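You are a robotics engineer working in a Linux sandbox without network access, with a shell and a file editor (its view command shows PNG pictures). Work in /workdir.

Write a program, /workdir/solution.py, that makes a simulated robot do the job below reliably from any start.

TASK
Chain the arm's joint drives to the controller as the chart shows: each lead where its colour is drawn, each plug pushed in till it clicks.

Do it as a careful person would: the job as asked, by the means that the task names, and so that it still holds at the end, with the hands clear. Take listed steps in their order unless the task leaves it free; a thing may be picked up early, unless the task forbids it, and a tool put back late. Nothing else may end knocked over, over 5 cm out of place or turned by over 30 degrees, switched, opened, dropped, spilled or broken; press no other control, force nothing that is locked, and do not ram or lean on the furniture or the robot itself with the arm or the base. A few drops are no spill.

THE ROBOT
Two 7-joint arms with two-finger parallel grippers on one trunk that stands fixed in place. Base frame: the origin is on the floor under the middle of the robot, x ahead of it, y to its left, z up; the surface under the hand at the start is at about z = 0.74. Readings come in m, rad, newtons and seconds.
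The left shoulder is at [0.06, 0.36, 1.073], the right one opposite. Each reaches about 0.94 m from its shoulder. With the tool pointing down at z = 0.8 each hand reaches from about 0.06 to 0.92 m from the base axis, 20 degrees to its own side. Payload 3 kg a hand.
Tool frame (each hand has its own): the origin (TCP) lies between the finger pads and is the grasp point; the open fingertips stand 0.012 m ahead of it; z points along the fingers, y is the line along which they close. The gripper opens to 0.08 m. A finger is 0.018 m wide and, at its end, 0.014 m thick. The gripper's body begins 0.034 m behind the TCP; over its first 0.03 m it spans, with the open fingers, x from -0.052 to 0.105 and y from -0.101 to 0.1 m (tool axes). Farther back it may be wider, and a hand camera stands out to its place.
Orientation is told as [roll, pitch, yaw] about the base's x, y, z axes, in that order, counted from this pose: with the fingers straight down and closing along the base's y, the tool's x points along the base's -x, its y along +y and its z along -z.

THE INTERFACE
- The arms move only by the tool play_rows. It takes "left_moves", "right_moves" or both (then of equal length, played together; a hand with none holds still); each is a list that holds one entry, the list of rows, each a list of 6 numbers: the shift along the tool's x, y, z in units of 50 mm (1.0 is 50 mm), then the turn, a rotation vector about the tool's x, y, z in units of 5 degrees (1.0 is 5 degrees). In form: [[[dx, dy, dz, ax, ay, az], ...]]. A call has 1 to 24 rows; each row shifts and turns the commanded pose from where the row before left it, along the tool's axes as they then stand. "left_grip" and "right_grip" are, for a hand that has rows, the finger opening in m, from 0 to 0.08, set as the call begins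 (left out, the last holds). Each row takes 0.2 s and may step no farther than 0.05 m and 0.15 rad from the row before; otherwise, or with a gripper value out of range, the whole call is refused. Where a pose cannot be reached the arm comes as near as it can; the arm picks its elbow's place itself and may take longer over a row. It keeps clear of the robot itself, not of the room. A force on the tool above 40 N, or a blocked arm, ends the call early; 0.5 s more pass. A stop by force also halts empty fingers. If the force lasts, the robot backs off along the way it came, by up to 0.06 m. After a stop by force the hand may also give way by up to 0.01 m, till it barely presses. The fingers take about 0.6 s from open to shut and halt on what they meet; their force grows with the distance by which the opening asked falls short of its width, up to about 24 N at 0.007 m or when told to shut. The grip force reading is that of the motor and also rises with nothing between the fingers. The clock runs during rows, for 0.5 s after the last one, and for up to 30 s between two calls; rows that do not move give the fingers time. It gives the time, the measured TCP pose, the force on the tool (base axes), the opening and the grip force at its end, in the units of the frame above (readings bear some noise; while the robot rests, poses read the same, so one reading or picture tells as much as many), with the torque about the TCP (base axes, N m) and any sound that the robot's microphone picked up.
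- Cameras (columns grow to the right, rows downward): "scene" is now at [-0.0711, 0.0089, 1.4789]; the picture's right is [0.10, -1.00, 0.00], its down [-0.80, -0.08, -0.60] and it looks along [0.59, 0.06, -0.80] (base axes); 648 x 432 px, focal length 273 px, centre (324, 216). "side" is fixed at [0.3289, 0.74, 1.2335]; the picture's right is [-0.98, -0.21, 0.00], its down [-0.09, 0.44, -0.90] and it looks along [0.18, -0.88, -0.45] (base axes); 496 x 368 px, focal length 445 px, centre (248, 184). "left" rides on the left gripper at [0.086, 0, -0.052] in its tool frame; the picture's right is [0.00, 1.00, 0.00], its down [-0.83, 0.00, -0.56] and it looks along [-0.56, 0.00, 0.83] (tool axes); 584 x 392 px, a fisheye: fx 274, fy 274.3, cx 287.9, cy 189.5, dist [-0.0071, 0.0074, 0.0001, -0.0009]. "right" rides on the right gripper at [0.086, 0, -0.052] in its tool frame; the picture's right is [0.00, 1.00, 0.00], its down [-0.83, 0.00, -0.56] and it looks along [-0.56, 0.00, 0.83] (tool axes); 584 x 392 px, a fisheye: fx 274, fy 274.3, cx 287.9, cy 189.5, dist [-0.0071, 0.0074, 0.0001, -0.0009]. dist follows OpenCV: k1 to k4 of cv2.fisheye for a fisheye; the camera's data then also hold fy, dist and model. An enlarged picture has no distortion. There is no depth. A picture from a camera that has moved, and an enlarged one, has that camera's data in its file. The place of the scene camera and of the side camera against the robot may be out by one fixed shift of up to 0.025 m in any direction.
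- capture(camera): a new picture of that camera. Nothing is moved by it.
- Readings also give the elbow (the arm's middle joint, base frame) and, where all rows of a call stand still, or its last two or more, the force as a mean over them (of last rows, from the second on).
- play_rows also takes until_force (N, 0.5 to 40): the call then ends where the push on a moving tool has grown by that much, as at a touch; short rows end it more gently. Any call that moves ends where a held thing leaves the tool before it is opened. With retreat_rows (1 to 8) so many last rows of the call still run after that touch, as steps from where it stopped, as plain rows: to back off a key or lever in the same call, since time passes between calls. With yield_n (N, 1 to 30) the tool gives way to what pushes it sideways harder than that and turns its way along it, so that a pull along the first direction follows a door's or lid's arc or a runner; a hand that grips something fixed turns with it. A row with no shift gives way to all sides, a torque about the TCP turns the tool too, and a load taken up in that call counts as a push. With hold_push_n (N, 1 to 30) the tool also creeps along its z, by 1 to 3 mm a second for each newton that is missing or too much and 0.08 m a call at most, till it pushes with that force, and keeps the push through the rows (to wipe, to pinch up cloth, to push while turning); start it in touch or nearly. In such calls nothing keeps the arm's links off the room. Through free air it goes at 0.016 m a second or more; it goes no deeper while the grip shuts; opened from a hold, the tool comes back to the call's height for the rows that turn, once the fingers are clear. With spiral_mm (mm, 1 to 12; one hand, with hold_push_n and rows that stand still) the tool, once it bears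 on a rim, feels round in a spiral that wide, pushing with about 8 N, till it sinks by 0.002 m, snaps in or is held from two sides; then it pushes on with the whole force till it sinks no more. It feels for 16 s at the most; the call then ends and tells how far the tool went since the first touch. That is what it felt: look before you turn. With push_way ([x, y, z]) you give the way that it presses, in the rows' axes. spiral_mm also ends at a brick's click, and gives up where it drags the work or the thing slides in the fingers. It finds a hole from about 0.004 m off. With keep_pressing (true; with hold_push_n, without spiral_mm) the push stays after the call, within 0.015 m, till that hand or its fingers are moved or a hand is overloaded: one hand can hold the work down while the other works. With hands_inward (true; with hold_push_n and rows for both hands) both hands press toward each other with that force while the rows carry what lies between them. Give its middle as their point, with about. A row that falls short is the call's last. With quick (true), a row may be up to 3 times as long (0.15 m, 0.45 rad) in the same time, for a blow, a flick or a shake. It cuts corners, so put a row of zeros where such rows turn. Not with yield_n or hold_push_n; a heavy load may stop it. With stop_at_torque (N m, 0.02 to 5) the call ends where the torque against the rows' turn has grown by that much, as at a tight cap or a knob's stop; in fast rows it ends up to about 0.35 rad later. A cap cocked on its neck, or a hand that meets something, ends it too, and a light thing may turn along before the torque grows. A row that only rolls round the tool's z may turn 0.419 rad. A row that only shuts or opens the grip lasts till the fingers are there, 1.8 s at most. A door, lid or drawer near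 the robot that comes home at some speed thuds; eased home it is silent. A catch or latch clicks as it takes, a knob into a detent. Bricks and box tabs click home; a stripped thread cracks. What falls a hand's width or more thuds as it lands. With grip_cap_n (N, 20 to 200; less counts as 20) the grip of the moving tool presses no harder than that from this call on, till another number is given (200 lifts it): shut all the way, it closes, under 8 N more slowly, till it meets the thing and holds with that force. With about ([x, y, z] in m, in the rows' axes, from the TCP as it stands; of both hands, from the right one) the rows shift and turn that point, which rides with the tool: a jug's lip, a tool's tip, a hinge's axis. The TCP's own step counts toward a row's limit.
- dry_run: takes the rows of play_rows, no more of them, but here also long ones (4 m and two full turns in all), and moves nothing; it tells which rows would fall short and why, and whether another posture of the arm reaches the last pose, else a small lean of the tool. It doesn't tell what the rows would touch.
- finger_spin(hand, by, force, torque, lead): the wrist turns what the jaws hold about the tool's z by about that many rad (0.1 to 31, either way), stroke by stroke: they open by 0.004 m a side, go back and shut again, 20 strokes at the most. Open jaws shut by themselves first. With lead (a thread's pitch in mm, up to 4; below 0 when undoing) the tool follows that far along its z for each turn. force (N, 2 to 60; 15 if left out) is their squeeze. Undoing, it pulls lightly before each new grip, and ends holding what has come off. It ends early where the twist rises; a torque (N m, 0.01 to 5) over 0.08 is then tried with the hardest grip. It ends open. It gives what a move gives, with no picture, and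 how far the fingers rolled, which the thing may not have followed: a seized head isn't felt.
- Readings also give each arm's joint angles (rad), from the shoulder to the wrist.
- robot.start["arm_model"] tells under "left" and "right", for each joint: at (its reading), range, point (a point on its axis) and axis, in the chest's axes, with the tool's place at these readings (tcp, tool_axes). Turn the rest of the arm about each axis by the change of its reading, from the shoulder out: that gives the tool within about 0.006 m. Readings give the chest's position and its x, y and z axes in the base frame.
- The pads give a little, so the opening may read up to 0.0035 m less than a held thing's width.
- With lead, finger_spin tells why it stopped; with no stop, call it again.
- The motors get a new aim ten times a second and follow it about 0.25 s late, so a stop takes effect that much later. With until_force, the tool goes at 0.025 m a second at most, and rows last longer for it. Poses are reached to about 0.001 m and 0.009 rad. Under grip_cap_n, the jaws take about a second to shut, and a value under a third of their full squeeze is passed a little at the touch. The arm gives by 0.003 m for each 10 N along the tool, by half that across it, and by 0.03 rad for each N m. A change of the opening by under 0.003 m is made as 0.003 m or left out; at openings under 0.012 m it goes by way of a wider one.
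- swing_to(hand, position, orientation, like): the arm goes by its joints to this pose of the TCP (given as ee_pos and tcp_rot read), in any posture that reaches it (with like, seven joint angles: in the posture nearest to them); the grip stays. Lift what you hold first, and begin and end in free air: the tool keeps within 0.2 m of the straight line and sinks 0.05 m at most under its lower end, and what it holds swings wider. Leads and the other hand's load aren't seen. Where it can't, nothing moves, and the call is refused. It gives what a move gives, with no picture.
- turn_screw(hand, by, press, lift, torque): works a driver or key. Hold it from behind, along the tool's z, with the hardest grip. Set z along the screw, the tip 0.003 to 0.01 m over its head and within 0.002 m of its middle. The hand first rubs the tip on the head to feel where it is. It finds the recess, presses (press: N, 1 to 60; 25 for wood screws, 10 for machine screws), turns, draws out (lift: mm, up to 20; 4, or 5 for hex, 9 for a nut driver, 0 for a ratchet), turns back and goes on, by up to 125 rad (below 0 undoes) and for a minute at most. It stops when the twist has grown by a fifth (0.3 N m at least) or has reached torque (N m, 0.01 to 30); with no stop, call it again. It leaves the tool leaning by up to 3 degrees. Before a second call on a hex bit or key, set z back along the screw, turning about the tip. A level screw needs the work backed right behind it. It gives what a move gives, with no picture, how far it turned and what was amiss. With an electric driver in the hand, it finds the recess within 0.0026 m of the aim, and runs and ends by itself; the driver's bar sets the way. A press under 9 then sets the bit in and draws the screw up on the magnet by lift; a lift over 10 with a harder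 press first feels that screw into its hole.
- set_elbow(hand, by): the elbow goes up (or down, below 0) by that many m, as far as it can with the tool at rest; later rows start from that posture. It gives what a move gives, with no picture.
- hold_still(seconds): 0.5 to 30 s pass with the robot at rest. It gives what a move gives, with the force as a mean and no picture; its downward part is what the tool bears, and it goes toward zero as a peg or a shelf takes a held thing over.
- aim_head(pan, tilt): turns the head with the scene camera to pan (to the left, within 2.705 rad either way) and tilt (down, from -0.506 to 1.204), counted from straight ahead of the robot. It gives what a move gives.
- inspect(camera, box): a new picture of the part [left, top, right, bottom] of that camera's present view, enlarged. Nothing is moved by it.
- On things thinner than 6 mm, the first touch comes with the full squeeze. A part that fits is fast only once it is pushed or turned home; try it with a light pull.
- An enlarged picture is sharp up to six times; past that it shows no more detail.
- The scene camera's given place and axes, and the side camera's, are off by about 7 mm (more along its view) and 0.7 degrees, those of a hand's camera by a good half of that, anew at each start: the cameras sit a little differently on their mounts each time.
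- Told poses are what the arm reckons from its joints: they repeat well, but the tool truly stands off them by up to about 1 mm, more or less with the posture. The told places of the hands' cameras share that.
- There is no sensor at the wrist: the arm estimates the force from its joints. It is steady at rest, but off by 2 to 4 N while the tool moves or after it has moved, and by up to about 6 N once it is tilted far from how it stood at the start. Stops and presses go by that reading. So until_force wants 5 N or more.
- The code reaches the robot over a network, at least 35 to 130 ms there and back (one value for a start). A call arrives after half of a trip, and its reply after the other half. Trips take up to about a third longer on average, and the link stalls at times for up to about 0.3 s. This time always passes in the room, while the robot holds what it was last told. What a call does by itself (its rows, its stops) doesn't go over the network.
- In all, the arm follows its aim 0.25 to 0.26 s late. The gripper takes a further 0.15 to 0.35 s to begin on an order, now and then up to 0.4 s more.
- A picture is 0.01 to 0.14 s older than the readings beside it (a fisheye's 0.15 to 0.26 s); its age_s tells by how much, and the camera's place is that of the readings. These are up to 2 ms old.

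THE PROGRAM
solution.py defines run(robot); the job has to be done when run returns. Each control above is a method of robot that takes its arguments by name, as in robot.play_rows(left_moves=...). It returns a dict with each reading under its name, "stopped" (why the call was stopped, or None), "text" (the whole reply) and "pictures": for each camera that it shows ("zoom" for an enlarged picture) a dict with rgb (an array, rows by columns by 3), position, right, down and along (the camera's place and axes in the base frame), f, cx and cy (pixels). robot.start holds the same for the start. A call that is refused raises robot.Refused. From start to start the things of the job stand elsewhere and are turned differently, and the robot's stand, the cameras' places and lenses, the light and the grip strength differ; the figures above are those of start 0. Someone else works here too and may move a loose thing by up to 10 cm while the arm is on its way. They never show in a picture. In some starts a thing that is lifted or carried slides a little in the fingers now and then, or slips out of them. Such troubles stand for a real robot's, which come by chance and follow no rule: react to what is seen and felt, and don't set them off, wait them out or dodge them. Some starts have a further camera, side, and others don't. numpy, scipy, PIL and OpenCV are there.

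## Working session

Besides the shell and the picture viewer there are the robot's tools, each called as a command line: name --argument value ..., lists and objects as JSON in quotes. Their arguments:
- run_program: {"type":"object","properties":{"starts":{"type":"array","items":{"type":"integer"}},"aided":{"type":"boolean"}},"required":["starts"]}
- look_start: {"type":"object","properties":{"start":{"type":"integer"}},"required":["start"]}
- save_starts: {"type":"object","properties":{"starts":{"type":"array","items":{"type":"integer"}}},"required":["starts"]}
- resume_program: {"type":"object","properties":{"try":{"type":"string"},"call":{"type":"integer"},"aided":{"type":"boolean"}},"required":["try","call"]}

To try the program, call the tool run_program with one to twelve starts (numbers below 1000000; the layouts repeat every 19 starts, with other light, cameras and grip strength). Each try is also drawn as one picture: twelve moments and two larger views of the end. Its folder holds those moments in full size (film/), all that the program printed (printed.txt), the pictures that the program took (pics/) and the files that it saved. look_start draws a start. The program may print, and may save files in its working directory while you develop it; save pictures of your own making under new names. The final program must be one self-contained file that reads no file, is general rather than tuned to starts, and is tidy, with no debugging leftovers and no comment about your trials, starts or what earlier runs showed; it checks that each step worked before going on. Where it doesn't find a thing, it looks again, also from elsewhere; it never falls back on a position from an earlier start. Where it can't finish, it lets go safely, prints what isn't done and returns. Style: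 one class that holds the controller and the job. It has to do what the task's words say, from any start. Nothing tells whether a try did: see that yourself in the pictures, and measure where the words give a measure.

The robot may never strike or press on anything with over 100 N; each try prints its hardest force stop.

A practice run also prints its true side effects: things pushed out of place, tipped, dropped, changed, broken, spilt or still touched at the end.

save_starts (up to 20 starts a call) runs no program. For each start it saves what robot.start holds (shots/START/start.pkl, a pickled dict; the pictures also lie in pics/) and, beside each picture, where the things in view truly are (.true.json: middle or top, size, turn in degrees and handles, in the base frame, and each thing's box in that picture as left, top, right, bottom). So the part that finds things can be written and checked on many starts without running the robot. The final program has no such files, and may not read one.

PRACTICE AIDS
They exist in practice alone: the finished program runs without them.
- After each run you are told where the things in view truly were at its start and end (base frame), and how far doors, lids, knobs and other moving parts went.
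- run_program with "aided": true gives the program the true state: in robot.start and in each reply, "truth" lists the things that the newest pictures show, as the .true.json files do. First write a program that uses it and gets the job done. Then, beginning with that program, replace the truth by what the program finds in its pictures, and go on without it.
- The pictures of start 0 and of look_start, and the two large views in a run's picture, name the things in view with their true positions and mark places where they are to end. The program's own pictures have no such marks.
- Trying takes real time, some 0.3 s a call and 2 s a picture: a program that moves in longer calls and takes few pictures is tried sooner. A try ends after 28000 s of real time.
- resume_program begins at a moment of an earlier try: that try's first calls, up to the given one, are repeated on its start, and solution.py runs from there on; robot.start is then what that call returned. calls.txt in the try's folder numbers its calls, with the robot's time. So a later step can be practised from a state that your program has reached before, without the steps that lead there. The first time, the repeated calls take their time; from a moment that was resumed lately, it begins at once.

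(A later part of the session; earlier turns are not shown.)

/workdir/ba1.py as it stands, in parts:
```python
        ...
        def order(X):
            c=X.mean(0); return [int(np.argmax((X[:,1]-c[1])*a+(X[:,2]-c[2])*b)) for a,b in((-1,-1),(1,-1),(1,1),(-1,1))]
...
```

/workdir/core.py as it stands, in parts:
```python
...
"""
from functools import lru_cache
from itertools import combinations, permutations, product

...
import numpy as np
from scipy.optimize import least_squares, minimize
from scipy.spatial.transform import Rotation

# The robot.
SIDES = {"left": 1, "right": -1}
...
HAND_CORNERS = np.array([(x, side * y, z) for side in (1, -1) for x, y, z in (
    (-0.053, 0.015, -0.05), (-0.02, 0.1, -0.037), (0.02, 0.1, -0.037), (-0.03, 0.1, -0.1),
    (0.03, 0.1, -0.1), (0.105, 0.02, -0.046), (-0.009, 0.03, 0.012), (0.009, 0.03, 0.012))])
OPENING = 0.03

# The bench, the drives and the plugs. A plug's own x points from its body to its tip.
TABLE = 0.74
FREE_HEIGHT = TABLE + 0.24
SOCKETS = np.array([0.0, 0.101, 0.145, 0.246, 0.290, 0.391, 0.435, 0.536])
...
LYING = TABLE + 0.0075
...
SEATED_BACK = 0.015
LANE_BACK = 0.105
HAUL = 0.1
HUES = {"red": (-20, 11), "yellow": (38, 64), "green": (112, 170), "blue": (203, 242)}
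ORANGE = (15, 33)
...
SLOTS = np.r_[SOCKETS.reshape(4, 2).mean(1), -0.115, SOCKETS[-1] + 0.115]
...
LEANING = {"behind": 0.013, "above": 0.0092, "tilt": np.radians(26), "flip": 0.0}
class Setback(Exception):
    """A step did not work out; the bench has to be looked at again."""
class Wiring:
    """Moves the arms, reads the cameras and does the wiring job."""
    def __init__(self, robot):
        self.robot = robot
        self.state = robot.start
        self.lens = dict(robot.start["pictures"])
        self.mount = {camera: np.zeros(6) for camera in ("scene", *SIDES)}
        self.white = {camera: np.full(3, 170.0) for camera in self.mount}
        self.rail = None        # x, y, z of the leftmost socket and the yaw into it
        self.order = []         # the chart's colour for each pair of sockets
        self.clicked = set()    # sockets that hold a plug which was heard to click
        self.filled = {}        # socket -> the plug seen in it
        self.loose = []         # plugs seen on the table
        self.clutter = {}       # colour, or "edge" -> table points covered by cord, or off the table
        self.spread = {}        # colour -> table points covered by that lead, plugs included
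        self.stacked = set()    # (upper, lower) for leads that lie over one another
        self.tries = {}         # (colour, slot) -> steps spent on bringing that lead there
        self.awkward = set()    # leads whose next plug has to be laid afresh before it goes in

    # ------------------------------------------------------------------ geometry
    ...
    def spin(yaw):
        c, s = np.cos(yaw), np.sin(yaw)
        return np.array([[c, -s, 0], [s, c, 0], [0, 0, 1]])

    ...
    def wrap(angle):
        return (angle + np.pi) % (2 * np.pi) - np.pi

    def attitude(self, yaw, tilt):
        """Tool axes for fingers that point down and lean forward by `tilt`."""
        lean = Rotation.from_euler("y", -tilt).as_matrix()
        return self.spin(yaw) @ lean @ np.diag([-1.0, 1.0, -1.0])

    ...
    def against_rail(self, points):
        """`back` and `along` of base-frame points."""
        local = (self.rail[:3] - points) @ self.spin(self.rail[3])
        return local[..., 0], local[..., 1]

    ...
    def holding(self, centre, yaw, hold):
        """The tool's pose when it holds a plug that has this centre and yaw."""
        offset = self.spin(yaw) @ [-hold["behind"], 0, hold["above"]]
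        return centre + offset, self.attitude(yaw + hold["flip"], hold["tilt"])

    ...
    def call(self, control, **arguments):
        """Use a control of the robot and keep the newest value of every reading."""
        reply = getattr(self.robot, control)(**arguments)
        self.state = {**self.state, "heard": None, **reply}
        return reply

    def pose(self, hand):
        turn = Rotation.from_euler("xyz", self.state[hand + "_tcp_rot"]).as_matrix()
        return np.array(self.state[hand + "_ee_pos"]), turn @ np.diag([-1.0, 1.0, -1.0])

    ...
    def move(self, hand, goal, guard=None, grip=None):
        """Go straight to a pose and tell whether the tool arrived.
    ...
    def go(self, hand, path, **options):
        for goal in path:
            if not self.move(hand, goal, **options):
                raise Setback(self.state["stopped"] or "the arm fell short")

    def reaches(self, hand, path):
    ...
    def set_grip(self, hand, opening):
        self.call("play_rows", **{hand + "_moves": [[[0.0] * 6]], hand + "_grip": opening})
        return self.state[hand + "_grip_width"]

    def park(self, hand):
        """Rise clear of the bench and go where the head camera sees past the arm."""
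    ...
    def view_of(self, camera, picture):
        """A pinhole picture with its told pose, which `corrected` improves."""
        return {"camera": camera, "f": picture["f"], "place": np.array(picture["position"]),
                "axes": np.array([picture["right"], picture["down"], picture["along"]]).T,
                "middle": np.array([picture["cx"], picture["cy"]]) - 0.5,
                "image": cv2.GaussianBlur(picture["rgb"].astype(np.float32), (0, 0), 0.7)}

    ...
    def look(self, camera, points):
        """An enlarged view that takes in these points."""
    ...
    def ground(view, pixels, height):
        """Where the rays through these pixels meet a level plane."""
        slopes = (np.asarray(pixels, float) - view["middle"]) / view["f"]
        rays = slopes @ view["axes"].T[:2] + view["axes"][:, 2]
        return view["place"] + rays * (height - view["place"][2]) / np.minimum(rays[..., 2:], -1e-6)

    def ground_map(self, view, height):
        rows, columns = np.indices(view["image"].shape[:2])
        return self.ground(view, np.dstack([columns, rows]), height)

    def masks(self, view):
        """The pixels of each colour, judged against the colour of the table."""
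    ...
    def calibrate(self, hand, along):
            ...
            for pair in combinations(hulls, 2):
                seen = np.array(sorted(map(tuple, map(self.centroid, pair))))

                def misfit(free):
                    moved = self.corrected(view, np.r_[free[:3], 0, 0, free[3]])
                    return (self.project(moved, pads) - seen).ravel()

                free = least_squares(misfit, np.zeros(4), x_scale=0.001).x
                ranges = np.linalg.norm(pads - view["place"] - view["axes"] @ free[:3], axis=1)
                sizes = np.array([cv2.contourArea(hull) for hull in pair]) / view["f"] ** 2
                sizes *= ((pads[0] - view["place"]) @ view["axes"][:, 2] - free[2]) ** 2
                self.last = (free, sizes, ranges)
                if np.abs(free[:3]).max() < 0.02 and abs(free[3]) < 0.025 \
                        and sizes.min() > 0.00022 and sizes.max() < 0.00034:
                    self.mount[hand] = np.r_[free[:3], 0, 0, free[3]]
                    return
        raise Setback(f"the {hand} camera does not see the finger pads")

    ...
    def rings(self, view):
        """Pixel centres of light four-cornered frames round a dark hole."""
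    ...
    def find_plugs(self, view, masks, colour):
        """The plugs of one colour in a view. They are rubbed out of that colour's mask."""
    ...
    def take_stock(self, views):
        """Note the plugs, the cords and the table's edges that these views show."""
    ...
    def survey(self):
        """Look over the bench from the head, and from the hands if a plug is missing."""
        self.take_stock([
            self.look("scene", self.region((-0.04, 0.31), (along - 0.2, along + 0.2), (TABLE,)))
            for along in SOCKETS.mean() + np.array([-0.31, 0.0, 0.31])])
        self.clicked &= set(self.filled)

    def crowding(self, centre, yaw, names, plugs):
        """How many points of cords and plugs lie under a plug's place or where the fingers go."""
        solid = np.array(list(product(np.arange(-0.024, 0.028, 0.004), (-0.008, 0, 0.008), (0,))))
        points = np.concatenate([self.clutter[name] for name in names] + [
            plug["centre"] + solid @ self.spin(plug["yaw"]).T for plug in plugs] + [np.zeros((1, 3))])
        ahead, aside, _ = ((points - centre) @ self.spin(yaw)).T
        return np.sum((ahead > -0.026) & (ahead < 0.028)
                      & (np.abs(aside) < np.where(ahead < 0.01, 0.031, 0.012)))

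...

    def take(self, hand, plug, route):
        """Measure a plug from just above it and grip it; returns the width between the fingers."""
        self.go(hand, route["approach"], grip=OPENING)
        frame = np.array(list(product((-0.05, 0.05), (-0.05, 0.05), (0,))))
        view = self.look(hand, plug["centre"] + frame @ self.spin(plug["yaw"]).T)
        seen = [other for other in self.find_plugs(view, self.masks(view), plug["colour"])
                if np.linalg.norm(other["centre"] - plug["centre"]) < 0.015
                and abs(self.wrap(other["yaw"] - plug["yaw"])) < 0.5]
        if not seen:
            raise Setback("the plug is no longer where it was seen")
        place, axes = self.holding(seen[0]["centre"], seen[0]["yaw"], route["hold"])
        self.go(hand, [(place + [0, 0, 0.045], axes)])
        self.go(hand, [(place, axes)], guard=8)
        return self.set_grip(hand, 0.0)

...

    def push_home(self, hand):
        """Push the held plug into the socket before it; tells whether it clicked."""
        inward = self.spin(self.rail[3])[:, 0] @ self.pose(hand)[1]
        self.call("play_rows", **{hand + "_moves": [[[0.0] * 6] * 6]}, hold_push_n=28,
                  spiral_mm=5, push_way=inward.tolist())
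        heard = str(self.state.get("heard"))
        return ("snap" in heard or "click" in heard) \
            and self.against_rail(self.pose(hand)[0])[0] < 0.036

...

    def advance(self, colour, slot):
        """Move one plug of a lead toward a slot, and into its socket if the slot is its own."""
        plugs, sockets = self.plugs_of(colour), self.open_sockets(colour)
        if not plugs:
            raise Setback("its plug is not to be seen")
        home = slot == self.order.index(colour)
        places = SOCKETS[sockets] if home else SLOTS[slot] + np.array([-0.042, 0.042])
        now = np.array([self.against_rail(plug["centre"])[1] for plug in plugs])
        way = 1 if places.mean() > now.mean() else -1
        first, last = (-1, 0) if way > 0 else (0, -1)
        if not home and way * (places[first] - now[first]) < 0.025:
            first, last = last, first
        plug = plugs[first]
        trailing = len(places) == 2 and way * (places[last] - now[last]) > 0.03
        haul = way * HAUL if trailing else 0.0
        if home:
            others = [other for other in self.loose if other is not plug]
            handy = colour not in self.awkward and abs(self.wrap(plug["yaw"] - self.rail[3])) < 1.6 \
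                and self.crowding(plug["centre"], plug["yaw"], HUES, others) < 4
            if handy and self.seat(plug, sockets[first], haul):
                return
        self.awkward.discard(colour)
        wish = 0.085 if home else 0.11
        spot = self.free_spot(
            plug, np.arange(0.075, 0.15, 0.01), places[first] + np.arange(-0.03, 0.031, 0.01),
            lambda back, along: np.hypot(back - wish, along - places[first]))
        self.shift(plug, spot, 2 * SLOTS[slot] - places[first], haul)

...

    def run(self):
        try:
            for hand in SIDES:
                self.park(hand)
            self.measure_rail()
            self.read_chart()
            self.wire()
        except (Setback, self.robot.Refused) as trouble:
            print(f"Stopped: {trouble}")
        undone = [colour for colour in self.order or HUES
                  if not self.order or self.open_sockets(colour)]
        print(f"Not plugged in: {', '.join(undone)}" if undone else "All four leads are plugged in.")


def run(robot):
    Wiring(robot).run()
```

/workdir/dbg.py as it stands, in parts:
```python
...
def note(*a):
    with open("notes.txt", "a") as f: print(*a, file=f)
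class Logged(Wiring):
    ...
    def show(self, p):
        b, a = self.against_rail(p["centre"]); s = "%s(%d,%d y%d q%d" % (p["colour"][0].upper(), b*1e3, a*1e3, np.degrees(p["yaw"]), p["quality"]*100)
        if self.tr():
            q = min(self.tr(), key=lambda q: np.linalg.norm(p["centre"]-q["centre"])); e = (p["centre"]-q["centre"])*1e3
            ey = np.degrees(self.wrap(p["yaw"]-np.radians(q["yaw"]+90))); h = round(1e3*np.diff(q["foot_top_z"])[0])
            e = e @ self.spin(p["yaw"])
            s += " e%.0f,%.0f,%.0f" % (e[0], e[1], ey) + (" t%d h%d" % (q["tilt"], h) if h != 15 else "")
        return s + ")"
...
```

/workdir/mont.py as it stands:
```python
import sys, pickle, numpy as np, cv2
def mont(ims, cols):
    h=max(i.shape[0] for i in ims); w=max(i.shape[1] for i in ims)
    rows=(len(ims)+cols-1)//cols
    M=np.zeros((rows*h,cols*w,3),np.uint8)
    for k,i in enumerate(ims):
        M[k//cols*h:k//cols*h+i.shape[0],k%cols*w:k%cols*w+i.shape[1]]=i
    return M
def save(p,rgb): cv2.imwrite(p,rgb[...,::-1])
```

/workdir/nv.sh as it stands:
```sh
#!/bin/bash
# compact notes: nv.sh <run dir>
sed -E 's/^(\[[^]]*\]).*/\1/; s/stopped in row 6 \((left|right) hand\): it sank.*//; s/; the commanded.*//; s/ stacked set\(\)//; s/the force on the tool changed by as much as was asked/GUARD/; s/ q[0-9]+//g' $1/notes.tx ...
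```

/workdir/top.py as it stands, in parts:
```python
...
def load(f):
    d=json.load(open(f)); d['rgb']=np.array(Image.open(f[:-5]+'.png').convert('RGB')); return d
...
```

View /workdir/view/m1.png

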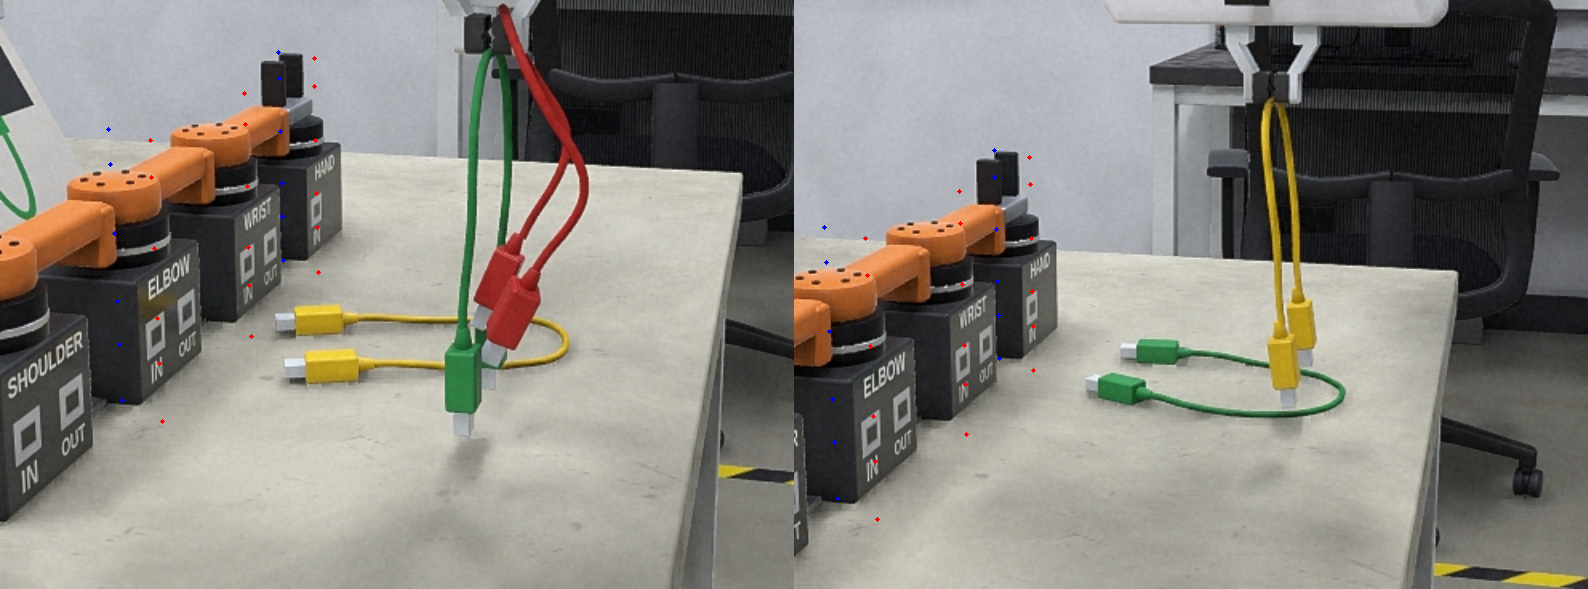

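```bash
cd /workdir && cp core.py core_v1.py && python3 - <<'EOF'
s=open('core.py').read()
head=s[:s.index('    def crowding(')]
head=head.replace('''from scipy.optimize import least_squares, minimize
''','''from scipy.optimize import least_squares, minimize
from scipy.sparse.csgraph import dijkstra
from scipy.spatial.distance import cdist
''')
head=head.replace('''LANE_BACK = 0.105
HAUL = 0.1
''','''CORD_LENGTH = 0.29
CORD_HEIGHT = TABLE + 0.0023
PINCH_HEIGHT = TABLE + 0.013
DRIVES_TOP = TABLE + 0.18
''')
head=head.replace('''OPENING = 0.03
''','''SHOULDER = np.array([0.06, 0.36])
REACH = 0.77
OPENING = 0.03
CORD_OPENING = 0.02
''')
head=head.replace('''        self.tries = {}         # (colour, slot) -> steps spent on bringing that lead there
        self.awkward = set()    # leads whose next plug has to be laid afresh before it goes in
''','''        self.steps = Counter()  # (colour, kind of step) -> how often it was begun
        self.awkward = set()    # leads whose next plug has to be laid afresh before it goes in
        self.spurned = {}       # colour -> the hand that last failed at that lead
''')
head=head.replace('from functools import lru_cache','from collections import Counter\nfrom functools import lru_cache')
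head=head.replace('''                ranges = np.linalg.norm(pads - view["place"] - view["axes"] @ free[:3], axis=1)
''','').replace('''                self.last = (free, sizes, ranges)
''','')
tail='''    def crowding(self, centre, yaw, names, plugs, spare=0.0):
        """How many points of cords and plugs lie where the fingers come down round a place.

        Points within `spare` of the line through that place are those of the cord to be gripped.
        """
        solid = np.array(list(product(np.arange(-0.024, 0.028, 0.004), (-0.008, 0, 0.008), (0,))))
        points = np.concatenate(
            [self.clutter[name] for name in names]
            + [plug["centre"] + solid @ self.spin(plug["yaw"]).T for plug in plugs])
        ahead, aside, _ = ((points - centre) @ self.spin(yaw)).T
        if spare:
            return np.sum((abs(ahead) < 0.016) & (abs(aside) > spare) & (abs(aside) < 0.028))
        return np.sum((ahead > -0.026) & (ahead < 0.028)
                      & (abs(aside) < np.where(ahead < 0.01, 0.031, 0.012)))

    @staticmethod
    def strand(points, near):
        """The middle and the yaw of a cord near a place; None unless it is one plain strand."""
        close = points[np.linalg.norm((points - near)[:, :2], axis=1) < 0.014]
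        if len(close) < 12:
            return None
        middle = close.mean(0)
        _, sizes, axes = np.linalg.svd((close - middle)[:, :2], full_matrices=False)
        return (middle, np.arctan2(*axes[0, ::-1])) if sizes[1] < 0.35 * sizes[0] else None

    def cord_holds(self, colour, plugs, wanted):
        """Places to grip a cord, best first, about `wanted` along it from the nearest plug."""
        cord = self.clutter[colour]
        necks = [plug["centre"] - 0.03 * self.spin(plug["yaw"])[:, 0] for plug in plugs]
        gaps = cdist(*2 * [np.vstack([*necks, cord])[:, :2]])
        lengths = dijkstra(gaps * np.maximum(1, gaps / 0.008), indices=range(len(necks)))
        lengths = lengths.min(0)[len(necks):]
        holds = []
        for point, length in zip(cord[::3], lengths[::3]):
            strand = self.strand(cord, point)
            if strand and abs(length - wanted) < 0.07:
                crowd = self.crowding(*strand, self.clutter, self.loose, spare=0.008)
                holds.append((abs(length - wanted) + 0.005 * min(crowd, 12), length, *strand))
        return [hold[1:] for hold in sorted(holds, key=lambda hold: hold[0])]

    # ------------------------------------------------------------------ handling

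    def clear_of_rail(self, pose):
        corners = pose[0] + HAND_CORNERS @ pose[1].T
        back, along = self.against_rail(corners)
        beside = along.max() < -0.06 or along.min() > SOCKETS[-1] + 0.08
        low = corners[:, 2] < self.rail[2] + 0.012
        return beside or (back.min() > 0.008 and not any(
            np.any(low & (back < 0.045) & (abs(along - SOCKETS[socket]) < 0.025))
            for socket in self.filled))

    def approach(self, grasp, yaw):
        """The poses on the way down to where the hand looks at what it will grip."""
        return [(np.r_[grasp[0][:2], FREE_HEIGHT], self.attitude(yaw, 0)),
                (grasp[0] + [0, 0, 0.09], grasp[1])]

    def hand_for(self, colour, path):
        """A hand that can follow a whole path, or None."""
        places = np.array([place[:2] for place, _ in path])
        stretch = {hand: np.linalg.norm(places - SHOULDER * [1, side], axis=1).max()
                   for hand, side in SIDES.items()}
        for hand in sorted(SIDES, key=lambda hand: (hand == self.spurned.get(colour), stretch[hand])):
            if stretch[hand] < REACH + 0.1 and self.reaches(hand, path):
                return hand
        return None

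    def close_look(self, hand, centre, yaw):
        frame = np.array(list(product((-0.05, 0.05), (-0.05, 0.05), (0,))))
        return self.look(hand, centre + frame @ self.spin(yaw).T)

    def grip_at(self, hand, place, axes):
        """Come down gently and shut the fingers; returns the width between them."""
        self.go(hand, [(place + [0, 0, 0.045], axes)])
        self.go(hand, [(place, axes)], guard=8)
        return self.set_grip(hand, 0.0)

    def put_down(self, hand, height):
        """Lower what the hand holds till it lies on the table, and let go."""
        place, axes = self.pose(hand)
        if 0.002 < self.state[hand + "_grip_width"] < CORD_OPENING - 0.001:
            self.move(hand, (np.r_[place[:2], height + 0.001], axes), guard=6)
        self.set_grip(hand, OPENING)

    def cord_route(self, middle, yaw, heading, hang, along):
        """The tool's poses to peel a cord off the table and lay it out before the drives.

        Both ways are arcs round the plugs' tips, so that the cord stays taut and drags little.
        """
        turn = self.wrap(self.rail[3] - heading)
        grasp = np.r_[middle[:2], PINCH_HEIGHT], self.attitude(yaw, 0)
        angles = np.radians([0, 15, 35, 60, 90])
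        lift = []
        for angle in angles[-2::-1]:
            forward = 0.7 * min(hang, 0.18) * (1 - np.sin(angle)) * self.spin(heading)[:, 0]
            back, aside = self.against_rail(middle + forward)
            lift.append(self.place(max(back, 0.11), aside, PINCH_HEIGHT + hang * np.cos(angle)))
        high = PINCH_HEIGHT + hang + 0.04
        start, end = self.attitude(yaw, 0), self.attitude(yaw + turn, 0)
        span = min(hang, 0.19) + 0.02
        return {"approach": self.approach(grasp, yaw), "grasp": grasp,
                "lift": [(place, start) for place in lift],
                "travel": [(self.place(0.13, aside, high), self.attitude(yaw + turn / 2, 0)),
                           (self.place(0.11, along, high), end)],
                "lay": [(self.place(0.045 + span * np.sin(angle), along,
                                    PINCH_HEIGHT + hang * np.cos(angle) + 0.001), end)
                        for angle in angles]}

    def cord_routes(self, colour, plugs, along):
        """Ways to lay a lead's loose plugs out by its cord, best first."""
        whole = len(self.open_sockets(colour)) == 2
        tried = []
        for length, middle, yaw in self.cord_holds(colour, plugs, CORD_LENGTH / 2 if whole else 0.07):
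            if any(np.linalg.norm(middle - other) < 0.02 for other in tried):
                continue
            tried.append(middle)
            toward = np.mean([plug["centre"] for plug in plugs], axis=0) - middle
            headings = yaw + np.array([0, np.pi]) + np.pi / 2 * whole
            heading = max(headings, key=lambda heading: toward @ self.spin(heading)[:, 0])
            hang = max(length, CORD_LENGTH - length) + 0.033 if whole else length + 0.042
            turn = self.wrap(self.rail[3] - heading)
            for start in sorted(self.wrap(yaw + np.array([0, np.pi])), key=abs):
                route = self.cord_route(middle, start, heading, hang, along)
                if max(abs(start), abs(start + turn)) < 2.4 and self.clear_of_rail(route["grasp"]):
                    yield route

    def take_cord(self, hand, colour, route):
        """Measure a cord from just above it and grip it."""
        self.go(hand, route["approach"], grip=CORD_OPENING)
        place, axes = route["grasp"]
        yaw = np.arctan2(-axes[0, 1], axes[1, 1])
        view = self.close_look(hand, place, yaw)
        strand = self.strand(self.ground_map(view, CORD_HEIGHT)[self.masks(view)[colour]], place)
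        if not strand or abs(np.sin(strand[1] - yaw)) > 0.35:
            raise Setback("the cord is no longer where it was seen")
        if not 0.002 < self.grip_at(hand, np.r_[strand[0][:2], PINCH_HEIGHT], axes) < 0.006:
            raise Setback("the grip missed the cord")

    def carry(self, colour, along):
        """Lift a lead by its cord and lay its loose plugs out at a place, facing the drives."""
        for route in islice(self.cord_routes(colour, self.plugs_of(colour), along), 6):
            hand = self.hand_for(colour, [*route["approach"], route["grasp"], *route["lift"],
                                          *route["travel"], *route["lay"]])
            if hand:
                break
        else:
            raise Setback("no hand can carry it")
        try:
            self.take_cord(hand, colour, route)
            self.go(hand, route["lift"], guard=10)
            self.go(hand, route["travel"])
            self.go(hand, route["lay"], guard=10)
        except Setback:
            self.spurned[colour] = hand
            raise
        finally:
            self.put_down(hand, PINCH_HEIGHT)
            self.park(hand)

    def plug_route(self, plug, goal, yaw, hold):
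        """The tool's poses from above a plug down to it, and with it to a goal."""
        back, along = self.against_rail(plug["centre"])
        goal_back, goal_along = self.against_rail(goal)
        lane = 0.07 + 0.05 * abs(np.sin(plug["yaw"] - self.rail[3]))
        stops = [(plug["centre"] + [0, 0, 0.02], plug["yaw"]),
                 (self.place(max(back, lane), along, TABLE + 0.06), plug["yaw"]),
                 (self.place(max(goal_back, 0.07), goal_along, TABLE + 0.06), yaw),
                 (self.place(goal_back + 0.012, goal_along, goal[2] + 0.008), yaw), (goal, yaw)]
        grasp = self.holding(plug["centre"], plug["yaw"], hold)
        return {"approach": self.approach(grasp, plug["yaw"] + hold["flip"]), "grasp": grasp,
                "carry": [self.holding(*stop, hold) for stop in stops], "hold": hold}

    def hand_for_plug(self, plug, route, beyond=()):
        if not all(map(self.clear_of_rail, (route["grasp"], route["carry"][-2]))):
            return None
        return self.hand_for(plug["colour"],
                             [*route["approach"], route["grasp"], *route["carry"], *beyond])

    def take_plug(self, hand, plug, route):
        """Measure a plug from just above it and grip it; returns the width between the fingers."""
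        self.go(hand, route["approach"], grip=OPENING)
        view = self.close_look(hand, plug["centre"], plug["yaw"])
        seen = [other for other in self.find_plugs(view, self.masks(view), plug["colour"])
                if np.linalg.norm(other["centre"] - plug["centre"]) < 0.015
                and abs(self.wrap(other["yaw"] - plug["yaw"])) < 0.5]
        if not seen:
            raise Setback("the plug is no longer where it was seen")
        return self.grip_at(hand, *self.holding(seen[0]["centre"], seen[0]["yaw"], route["hold"]))

    def free_spot(self, plug, along):
        """A place near `along`, before the drives, with as little clutter as can be."""
        names = [name for name in self.clutter if name != plug["colour"]]
        others = [other for other in self.loose if other is not plug]

        def cost(spot):
            crowd = self.crowding(self.place(*spot, LYING), self.rail[3], names, others)
            return np.hypot(spot[0] - 0.08, spot[1] - along) + 0.1 * (crowd > 0) + 0.001 * crowd

        spots = product(np.arange(0.07, 0.15, 0.01), along + np.arange(-0.03, 0.031, 0.01))
        return self.place(*min(spots, key=cost), LYING + 0.001)

    def shift(self, plug, along):
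        """Take a plug as it lies and lay it near `along`, turned toward the drives."""
        spot = self.free_spot(plug, along)
        askew = self.wrap(plug["yaw"] - self.rail[3])
        for most, flip, tilt in product((2.2, 1.4, 0.0), (0.0, np.pi), np.radians([0, 14, 28])):
            turn = -np.clip(askew, -most, most)
            start = self.wrap(plug["yaw"] + flip)
            if max(abs(start), abs(start + turn)) > 2.3:
                continue
            # The fingertips stay above any cord that lies on the table.
            above = 0.012 * np.cos(tilt) + 0.009 * np.sin(tilt) - 0.002
            hold = {"behind": 0.0, "above": above, "tilt": tilt, "flip": flip}
            route = self.plug_route(plug, spot, plug["yaw"] + turn, hold)
            hand = self.hand_for_plug(plug, route)
            if hand:
                break
        else:
            raise Setback("no hand can take the plug")
        try:
            if not 0.012 < self.take_plug(hand, plug, route) < 0.019:
                raise Setback("the grip missed the plug")
            self.go(hand, route["carry"], guard=10)
        except Setback:
            self.spurned[plug["colour"]] = hand
            raise
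        finally:
            self.put_down(hand, LYING + hold["above"])
            self.park(hand)

    def push_home(self, hand):
        """Push the held plug into the socket before it; tells whether it clicked."""
        inward = self.spin(self.rail[3])[:, 0] @ self.pose(hand)[1]
        self.call("play_rows", **{hand + "_moves": [[[0.0] * 6] * 6]}, hold_push_n=28,
                  spiral_mm=5, push_way=inward.tolist())
        heard = str(self.state.get("heard"))
        return ("snap" in heard or "click" in heard) \\
            and self.against_rail(self.pose(hand)[0])[0] < 0.036

    def seat(self, plug, socket):
        """Take a plug and push it into a socket; tells whether a hand could try that."""
        yaw = self.rail[3]
        before, home = (self.place(back, SOCKETS[socket], self.rail[2])
                        for back in (SEATED_BACK + 0.017, SEATED_BACK - 0.003))
        route = self.plug_route(plug, before, yaw, LEANING)
        hand = self.hand_for_plug(plug, route, [self.holding(home, yaw, LEANING),
                                                self.holding(before + [0, 0, 0.1], yaw, LEANING)])
        if not hand:
            return False
        try:
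            if not 0.0152 < self.take_plug(hand, plug, route) < 0.018:
                self.awkward.add(plug["colour"])
                raise Setback("the plug does not lie square in the fingers")
            self.go(hand, route["carry"][:-1], guard=10)
            self.move(hand, route["carry"][-1], guard=8)
            if not self.push_home(hand):
                out = self.place(0.07, SOCKETS[socket], self.rail[2])
                self.move(hand, self.holding(out, yaw, LEANING), guard=30)
                raise Setback("the plug did not click")
            self.clicked.add(socket)
            self.set_grip(hand, OPENING)
        except Setback:
            self.spurned[plug["colour"]] = hand
            self.put_down(hand, LYING + LEANING["above"])
            raise
        finally:
            self.park(hand)
        return True

    # ----------------------------------------------------------------------- job

    def home(self, colour):
        return self.order.index(colour)

    def open_sockets(self, colour):
        first = 2 * self.home(colour)
        return [socket for socket in (first, first + 1) if socket not in self.clicked]

    def plugs_of(self, colour):
        """The loose plugs of a lead, from left to right."""
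        return sorted((plug for plug in self.loose if plug["colour"] == colour),
                      key=lambda plug: self.against_rail(plug["centre"])[1])

    def astray(self, colour):
        """Whether a lead has no plug in and does not lie before its own sockets."""
        alongs = [self.against_rail(plug["centre"])[1] for plug in self.plugs_of(colour)]
        return len(self.open_sockets(colour)) == 2 \\
            and any(abs(along - SLOTS[self.home(colour)]) > 0.085 for along in alongs)

    def obstruction(self, colour, slot):
        """What it costs to use a slot while this lead lies as it does now."""
        back, along = self.against_rail(self.spread[colour])
        cord = np.sum((abs(along - SLOTS[slot]) < 0.06) & (back < 0.26)) > 15
        plug = any(abs(self.against_rail(plug["centre"])[1] - SLOTS[slot]) < 0.07
                   for plug in self.plugs_of(colour))
        return 7 if plug else 3 if cord else 0

    def plan(self, strays):
        """The lead and the slot with which the cheapest way to bring these leads home begins.

        A lead should be lifted only while no other lies on it, and be laid only in a free slot
        that the same hand reaches.
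        """
        blocks = {(colour, slot): self.obstruction(colour, slot)
                  for colour in self.order for slot in range(len(SLOTS))}
        lies = {colour: np.median(self.clutter[colour], axis=0) for colour in strays}

        def strain(colour, now, slot):
            ends = np.array([lies[colour] if now is None else self.place(0.2, SLOTS[now], 0),
                             self.place(0.045, SLOTS[slot], 0)])[:, :2]
            stretch = min(np.linalg.norm(ends - SHOULDER * [1, side], axis=1).max()
                          for side in SIDES.values())
            return 2 + np.linalg.norm(ends[1] - ends[0]) + 100 * max(0, stretch - REACH)

        @lru_cache(maxsize=None)
        def cheapest(state):
            slots = dict(zip(self.order, state))
            options = []
            for colour, slot in product(strays, range(len(SLOTS))):
                now = slots[colour]
                if now is not None and (now == self.home(colour) or slot != self.home(colour)):
                    continue
                cost = strain(colour, now, slot) + 2 * self.steps[colour, slot]
                for other, there in slots.items():
                    if other != colour and there is None:
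                        cost += blocks[other, slot]
                        cost += 10 * (now is None and (other, colour) in self.stacked)
                    elif other != colour:
                        cost += 10 * (there == slot)
                after = tuple(slot if other == colour else slots[other] for other in self.order)
                options.append((cost + cheapest(after)[0], colour, slot))
            return min(options, default=(0, None, None))

        return cheapest((None,) * len(self.order))[1:]

    def connect(self, colour):
        """Seat a plug of a lead, or else lay its plugs out so that one can be seated."""
        plugs, sockets = self.plugs_of(colour), self.open_sockets(colour)
        if len(plugs) < len(sockets):
            along = self.against_rail(plugs[0]["centre"])[1]
            sockets = sorted(sockets, key=lambda socket: abs(SOCKETS[socket] - along))
        for plug, socket in zip(plugs, sockets):
            others = [other for other in self.loose if other is not plug]
            if colour not in self.awkward and abs(self.wrap(plug["yaw"] - self.rail[3])) < 1.6 \\
                    and self.crowding(plug["centre"], plug["yaw"], HUES, others) < 4 \\
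                    and self.seat(plug, socket):
                return
        self.awkward.discard(colour)
        self.steps[colour, "laying"] += 1
        if self.steps[colour, "laying"] % 2:
            self.carry(colour, SOCKETS[sockets].mean())
        else:
            self.shift(plugs[0], SOCKETS[sockets[0]])

    def wire(self):
        """Lay every lead before its sockets, then plug them in; look and plan before each step."""
        for _ in range(60):
            self.survey()
            leads = [colour for colour in self.order if self.open_sockets(colour)
                     and self.plugs_of(colour) and self.steps[colour, "any"] < 15]
            if not leads:
                return
            strays = [colour for colour in leads if self.astray(colour)]
            colour, slot = self.plan(strays) if strays else (leads[0], None)
            self.steps.update([(colour, "any"), (colour, slot)])
            try:
                if strays:
                    self.carry(colour, SLOTS[slot])
                else:
                    self.connect(colour)
            except Setback as setback:
                print(f"{colour} lead: {setback}; looking again")

''' + s[s.index('    def run(self):'):]
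head=head.replace('from itertools import combinations, permutations, product','from itertools import combinations, islice, permutations, product')
open('core.py','w').write(head+tail)

d=open('dbg.py').read()
a=d.index('    def take(self'); b=d.index('    def push_home')
d=d[:a]+'''    def take_plug(self, hand, plug, route):
        self.near = []
        try: w = super().take_plug(hand, plug, route)
        finally: note("   take", hand, *[self.show(p) for p in self.near], "w", self.state[hand+"_grip_width"], "z %.4f" % self.pose(hand)[0][2], "j6", self.state[hand+"_joint angles"][5])
        return w
    def take_cord(self, hand, colour, route):
        try: super().take_cord(hand, colour, route)
        finally: note("   cord", hand, np.round(np.array(self.against_rail(route["grasp"][0]))*1e3), "moved %.1f" % (1e3*np.linalg.norm((self.pose(hand)[0]-route["grasp"][0])[:2])), "hang %.3f" % (route["lift"][-1][0][2]-PINCH_HEIGHT), "w", self.state[hand+"_grip_width"])
    def carry(self, colour, along):
        note(" CARRY", colour, "to %d" % (along*1e3), self.stacked or ""); return super().carry(colour, along)
    def shift(self, plug, along):
        note(" SHIFT", self.show(plug), "to %d" % (along*1e3)); return super().shift(plug, along)
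    def seat(self, plug, socket):
        note(" SEAT", self.show(plug), "in", socket); r = super().seat(plug, socket)
        if not r: note("   no hand")
        return r
'''+d[b:]
a=d.index('    def advance('); b=d.index('def run(robot)')
d=d[:a]+'''_print = print
def print(*a, **k):
    if "file" not in k: note("   PRINT", *[str(x)[:150] for x in a])
    _print(*a, **k)
'''+d[b:]
open('dbg.py','w').write(d)
EOF
cat > exp4.py <<'EOF'

class Exp(Logged):
    flip = False; off = 0.0
    def cord_route(self, middle, yaw, heading, hang, along):
        r = super().cord_route(middle, yaw, heading, hang, along)
        if self.flip:
            t = self.wrap(self.rail[3]-heading); t = t - np.pi*np.sign(yaw+t)
            r["travel"] = [(r["travel"][0][0], self.attitude(yaw+t/2, 0)), (r["travel"][1][0], self.attitude(yaw+t, 0))]
            r["lay"] = [(p, self.attitude(yaw+t, 0)) for p, _ in r["lay"]]
        return r
    def cord_holds(self, colour, plugs, wanted): return super().cord_holds(colour, plugs, wanted-self.off)
    def t(self, f, *a):
        self.survey()
        try: f(*a)
        except Setback as e: print(e)
    def wire(self):
        self.t(self.carry, "blue", SLOTS[4])
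        self.t(self.carry, "red", SLOTS[5])
        self.off = .02; self.t(self.carry, "green", SLOTS[3])
        self.off = .04; self.t(self.carry, "blue", SLOTS[4]); self.off = 0
        self.flip = True; self.t(self.carry, "yellow", SLOTS[0]); self.flip = False
        self.t(self.connect, "yellow")
        self.t(self.carry, "yellow", SOCKETS[1])
        self.t(self.connect, "yellow")
        self.survey()
def run(robot):
    try: Exp(robot).run()
    except Exception: note(_tb.format_exc()); raise
EOF
cat core.py dbg.py exp4.py > solution.py; python3 -c "import solution"; cat top.py vt1.py
```

```text
# top-view montage of the surveys of a run: top.py <run dir> [slice] [cols]
import sys,glob,json,pickle,types,os
from core import *
from mont import *
from PIL import Image
def load(f):
    d=json.load(open(f)); d['rgb']=np.array(Image.open(f[:-5]+'.png').convert('RGB')); return d
def surveys(d):
    w=Wiring(types.SimpleNamespace(start={'pictures':{}})); w.__dict__.update(pickle.load(open(d+'/calib.pkl','rb')))
    F=sorted((f for f in glob.glob(d+'/pics/*zoom*.json') if 'true' not in f),key=lambda f:int(os.path.basename(f).split('_')[0]))
    out=[];cur=[]
    for f in F:
        j=json.load(open(f))
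        if j['position'][2]<1.3: cur=[]; continue
        j['rgb']=np.zeros((2,2,3),np.uint8); v=w.corrected(w.view_of('scene',j),w.mount['scene'])
        b,a=w.against_rail(w.ground(v,[324,216],TABLE))
        if b<0.06: continue
        if a<.1: cur=[]
        cur.append((f,v))
        if len(cur)==3: out.append(cur); cur=[]
    return w,out
def top(w,S,res=.0016):
    B,A=np.meshgrid(np.arange(-.03,.31,res),np.arange(-.2,.74,res),indexing='ij')
    X=np.r_[w.rail[:2],TABLE+.004]-np.dstack([B,A,0*A])@w.spin(w.rail[3]).T
    im=np.zeros(B.shape+(3,),np.uint8)
    for f,v in S:
        u=w.project(v,X).astype(np.float32); ok=(u[...,0]>1)&(u[...,0]<646)&(u[...,1]>1)&(u[...,1]<430)
        src=cv2.GaussianBlur(load(f)['rgb'],(0,0),.7)
        im[ok]=np.uint8(np.clip(cv2.remap(src,u[...,0],u[...,1],1)*(185/w.white['scene']),0,255))[ok]
    return im
if __name__=='__main__':
    w,S=surveys(sys.argv[1]); I=[]; last=None
    for n,s in enumerate(S):
        im=top(w,s)
        if last is not None and (np.abs(im.astype(int)-last).max(2)>60).sum()<40: continue
        last=im.copy(); cv2.putText(im,f"{n} p{os.path.basename(s[0][0]).split('_')[0]}",(3,14),0,.5,(255,0,255),1); I.append(im)
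    if len(sys.argv)>2: I=eval('I['+sys.argv[2]+']')
    save('view/m1.png',mont(I,int(sys.argv[3]) if len(sys.argv)>3 else 3)); print(len(S),len(I))
from top import *
import time
for s in range(12):
    L=pickle.load(open(f'runs/007_start{s}/log.pkl','rb'))
    w=Wiring(types.SimpleNamespace(start={'pictures':{}})); w.order=['yellow','blue','red','green']
    v=w.view_of('scene',L[4]['pic'])
    x,y,_=np.moveaxis(w.ground_map(v,TABLE),2,0)
    w.white['scene']=np.median(v['image'][(abs(x-.52)<.1)&(abs(y)<.3)],axis=0)
    R=[w.ground(vv,p,.774) for vv in (w.view_of('scene',l['pic']) for l in L[7:9]) for p in w.rings(vv)]
    R=np.array(R); x0=np.median(R[:,0]); R=R[abs(R[:,0]-x0)<.012]
    w.rail=np.array([x0,R[:,1].max(),.774,0])
    t=time.time(); w.take_stock([w.view_of('scene',l['pic']) for l in L[5:7]]); t1=time.time()
    print(s,len(w.loose),w.stacked,w.plan(w.order),{c[0]:[w.obstruction(c,k) for k in (4,0,1,2,3,5)] for c in HUES},'%.1f %.1f'%(t1-t,time.time()-t1))
w,S=surveys('runs/012_start0')
for n in (0,13,14,15,16,17,25):
    w.take_stock([w.corrected(w.view_of('scene',load(f)),w.mount['scene']) for f,v in S[n]]); print(n,len(w.loose),list(w.filled),w.stacked)
```

```bash
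cd /workdir && cat > vt1.py <<'EOF'
from top import *
import time
for s in range(12):
    L=pickle.load(open(f'runs/007_start{s}/log.pkl','rb'))
    w=Wiring(types.SimpleNamespace(start={'pictures':{}})); w.order=['yellow','blue','red','green']
    v=w.view_of('scene',L[4]['pic'])
    x,y,_=np.moveaxis(w.ground_map(v,TABLE),2,0)
    w.white['scene']=np.median(v['image'][(abs(x-.52)<.1)&(abs(y)<.3)],axis=0)
    R=[w.ground(vv,p,.774) for vv in (w.view_of('scene',l['pic']) for l in L[7:9]) for p in w.rings(vv)]
    R=np.array(R); x0=np.median(R[:,0]); R=R[abs(R[:,0]-x0)<.012]
    w.rail=np.array([x0,R[:,1].max(),.774,0])
    w.take_stock([w.view_of('scene',l['pic']) for l in L[5:7]]); t1=time.time()
    st=[c for c in w.order if w.astray(c)]
    print(s,np.round(w.rail[:2],2),len(w.loose),[(a[0],b[0]) for a,b in w.stacked],[c[0] for c in st],w.plan(st),end=' ')
    for c in HUES:
        r=next(w.cord_routes(c,w.plugs_of(c),0.),None)
        print(c[0], None if r is None else '%.3f'%(r['lift'][-1][0][2]-PINCH_HEIGHT),end=' ')
    print('%.1f'%(time.time()-t1))
EOF
python3 vt1.py
```

```text
0 [0.6  0.24] 8 [] ['y', 'b', 'r', 'g'] ('red', 5) r 0.178 y 0.178 g 0.179 b 0.180 0.5
1 [0.67 0.3 ] 8 [('b', 'g')] ['y', 'b', 'r', 'g'] ('blue', 4) r 0.178 y 0.178 g 0.196 b 0.208 0.5
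2 [0.7 0.3] 8 [] ['y', 'b', 'r', 'g'] ('yellow', 4) r 0.180 y 0.181 g 0.179 b 0.179 0.5
3 [0.53 0.39] 8 [] ['y', 'b', 'r', 'g'] ('green', 4) r 0.179 y 0.178 g 0.178 b 0.179 0.5
4 [0.66 0.24] 8 [] ['y', 'r', 'g'] ('red', 5) r 0.179 y 0.179 g 0.234 b 0.178 0.2
5 [0.68 0.23] 8 [] ['y', 'b', 'r', 'g'] ('red', 5) r 0.201 y 0.178 g 0.178 b 0.178 0.5
6 [0.74 0.23] 8 [] ['y', 'b', 'r', 'g'] ('blue', 4) r 0.178 y 0.178 g 0.178 b 0.178 0.5
7 [0.54 0.23] 8 [] ['y', 'b', 'r', 'g'] ('red', 5) r 0.179 y 0.178 g 0.179 b 0.180 0.4
8 [0.6 0.2] 8 [('b', 'g'), ('r', 'y')] ['y', 'b', 'r', 'g'] ('blue', 4) r 0.207 y 0.230 g 0.178 b 0.219 0.5
9 [0.62 0.19] 8 [('b', 'g'), ('r', 'y')] ['y', 'r', 'g'] ('red', 5) r 0.197 y 0.178 g 0.212 b 0.227 0.2
10 [0.72 0.3 ] 8 [('b', 'g')] ['y', 'b', 'r', 'g'] ('blue', 4) r 0.179 y 0.217 g 0.208 b 0.178 0.5
11 [0.69 0.3 ] 8 [] ['y', 'b', 'r', 'g'] ('blue', 4) r 0.178 y 0.178 g 0.180 b 0.179 0.5
```

run_program --starts '[5,0]' --aided true

```text
start 5: the program ran to its end; ended at 463 s after 249 calls; force stops 0; side effects: none; picture: runs/016_start5/film.png
truly, at the start (base frame, m): network lead middle [0.5, -0.128, 0.743]; network plug middle [0.573, -0.052, 0.747], turned -67.0 degrees; network plug middle [0.606, -0.129, 0.747], turned -67.0 degrees; network lead middle [0.51, 0.212, 0.743]; network plug middle [0.614, 0.23, 0.747], turned -104.0 degrees; network plug middle [0.594, 0.148, 0.747], turned -104.0 degrees; network lead middle [0.426, -0.302, 0.743]; network plug middle [0.506, -0.234, 0.747], turned -73.0 degrees; network plug middle [0.53, -0.314, 0.747], turned -73.0 degrees; network lead middle [0.497, 0.04, 0.743]; network plug middle [0.592, 0.085, 0.747], turned -88.0 degrees; network plug middle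 [0.594, 0.001, 0.747], turned -88.0 degrees; wiring chart middle [0.874, -0.022, 0.873], turned -91.0 degrees
truly, at the end (base frame, m): network lead middle [0.553, 0.18, 0.764]; network plug middle [0.646, 0.137, 0.775], turned 90.0 degrees; network plug middle [0.646, 0.238, 0.774], turned 91.0 degrees; network lead middle [0.448, 0.357, 0.743]; network plug middle [0.451, 0.481, 0.747], turned -23.0 degrees; network plug middle [0.567, 0.371, 0.747], turned -57.0 degrees; network lead middle [0.453, -0.419, 0.743]; network plug middle [0.576, -0.401, 0.747], turned -106.0 degrees; network plug middle [0.474, -0.545, 0.747], turned -146.0 degrees; network lead middle [0.454, -0.249, 0.743]; network plug middle [0.566, -0.22, 0.747], turned -99.0 degrees; network plug middle [0.521, -0.337, 0.747], turned -111.0 degrees
Not plugged in: blue, red, green

start 0: the program ran to its end; ended at 406 s after 227 calls; force stops 1, the hardest at 40 N; side effects: none; picture: runs/016_start0/film.png
truly, at the start (base frame, m): network lead middle [0.438, -0.098, 0.743]; network plug middle [0.541, -0.075, 0.747], turned -101.0 degrees; network plug middle [0.524, -0.158, 0.747], turned -101.0 degrees; network lead middle [0.373, 0.232, 0.743]; network plug middle [0.478, 0.22, 0.747], turned -120.0 degrees; network plug middle [0.436, 0.147, 0.747], turned -120.0 degrees; network lead middle [0.397, -0.277, 0.743]; network plug middle [0.497, -0.242, 0.747], turned -95.0 degrees; network plug middle [0.49, -0.326, 0.747], turned -95.0 degrees; network lead middle [0.457, 0.094, 0.743]; network plug middle [0.551, 0.153, 0.747], turned -91.0 degrees; network plug middle [0.55, 0.069, 0.747], turned -90.0 degrees; wiring chart middle [0.848, 0.098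, 0.873], turned -86.0 degrees
truly, at the end (base frame, m): network lead middle [0.503, 0.181, 0.766]; network plug middle [0.596, 0.137, 0.775], turned 90.0 degrees; network plug middle [0.596, 0.238, 0.774], turned 90.0 degrees; network lead middle [0.408, 0.353, 0.743]; network plug middle [0.539, 0.356, 0.747], turned -110.0 degrees; network plug middle [0.399, 0.224, 0.747], turned -160.0 degrees; network lead middle [0.412, -0.3, 0.743]; network plug middle [0.499, -0.242, 0.747], turned -86.0 degrees; network plug middle [0.516, -0.355, 0.747], turned -98.0 degrees; network lead middle [0.408, -0.247, 0.745]; network plug middle [0.519, -0.216, 0.747], turned -111.0 degrees; network plug middle [0.477, -0.33, 0.747], turned -123.0 degrees
the arm fell short
Not plugged in: blue, red, green
```

```bash
cd /workdir && bash nv.sh runs/016_start5 330 | tail -n +2; echo; bash nv.sh runs/016_start0 330 | tail -n +2; python3 top.py runs/016_start5 : 3; cp view/m1.png view/m2.png; python3 top.py runs/016_start0 : 3; python3 -c "
import cv2,numpy as np
a=cv2.imread('view/m2.png'); b=cv2.imread('view/m1.png'); cv2.imwrite('view/m1.png',np.vstack([a,b]))"
```

```text
[51s r 63s] CARRY blue to -115 | cord left [205. | 12.] moved 1.1 hang 0.179 w 0.0033
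[105s r 168s] CARRY red to 651 | cord right [273. 578.] moved 1.8 hang 0.205 w 0.0035
[160s r 280s] CARRY green to 485 | cord right [213. 214.] moved 1.2 hang 0.198 w 0.0037
[221s r 397s] CARRY blue to -115 | cord left [ 231. -151.] moved 1.3 hang 0.218 w 0.0034
[276s r 504s] CARRY yellow to 50 | cord left [207. 389.] moved 1.0 hang 0.181 w 0.0034
[343s r 627s] SEAT Y(97,13 y-3 e-3,-0,-180) in 0 | take left Y(98,13 y-3 e-4,-0,-180) w 0.0162 z 0.7566 j6 -0.452 | push True back 28.6 along +0.8 z +10.3 [0.0092, -0.0002, 0.0009] w 0.0162
[377s r 687s] CARRY yellow to 101 | cord left [163. | 60.] moved 2.8 hang 0.110 w 0.0033
[424s r 783s] SEAT Y(130,107 y-42 e-3,-1,179) in 1 | take left Y(131,106 y-41 e-4,0,180) w 0.0162 z 0.7563 j6 0.164 | push True back 28.8 along +1.1 z +10.0 [0.0087, 0.0, 0.0009] w 0.0162 | ! play_rows t=455.4 heard=None None SHORT | miss left [0.538 0.137 0.98 ] err [ | 9.4 | 0.6 -15.4] {} [0.752, 0.346, -0.218, 1.878, 2.847, -
[463s r 843s] | PRINT Not plugged in: blue, red, green


[41s r 50s] CARRY blue to -115 | cord left [287. -23.] moved 0.4 hang 0.179 w 0.0034
[95s r 161s] CARRY red to 651 | ! play_rows t=102.8 heard=None None SHORT | miss right [ 0.341 -0.274 | 0.798] err [0.5 0.1 9.1] {} [1.21, 0.019, -0.862, 3.03, 0.161, 0.099, -1.236] | cord right [269. 511.] moved 0.4 hang 0.179 w 0.0198 | PRINT the arm fell short
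[113s r 180s] CARRY green to 485 | cord right [206. 168.] moved 2.2 hang 0.198 w 0.0034
[171s r 301s] CARRY blue to -115 {('green', 'red')} | ! play_rows t=180.1 heard=None stopped in row 5 (left hand): the force on the tool passed its limit at 40 N (the readings are from after the stop) | cord left [226. -81.] moved 2.8 hang 0.217 w 0.0034
[225s r 413s] CARRY yellow to 50 {('green', 'red'), ('yellow', 'red')} | cord left [224. 327.] moved 0.6 hang 0.178 w 0.0034
[286s r 526s] SEAT Y(95,11 y0 e2,-0,179) in 0 | take left Y(96,11 y0 e-0,-0,180) w 0.0163 z 0.7566 j6 0.452 | push True back 29.0 along -0.5 z +9.3 [0.0087, 0.0001, 0.0003] w 0.0163
[320s r 585s] CARRY yellow to 101 {('green', 'red'), ('yellow', 'red')} | cord left [162. | 63.] moved 2.7 hang 0.113 w 0.0034
[365s r 678s] SEAT Y(115,104 y-34 e2,1,179 t88 h17) in 1 | take left Y(116,104 y-32 e0,0,180 t88 h16) w 0.0163 z 0.7569 j6 -0.496 | push True back 28.1 along -0.6 z +9.5 [0.0122, 0.0021, 0.0002] w 0.0163
[406s r 757s] | PRINT Not plugged in: blue, red, green

9 9
9 8
```

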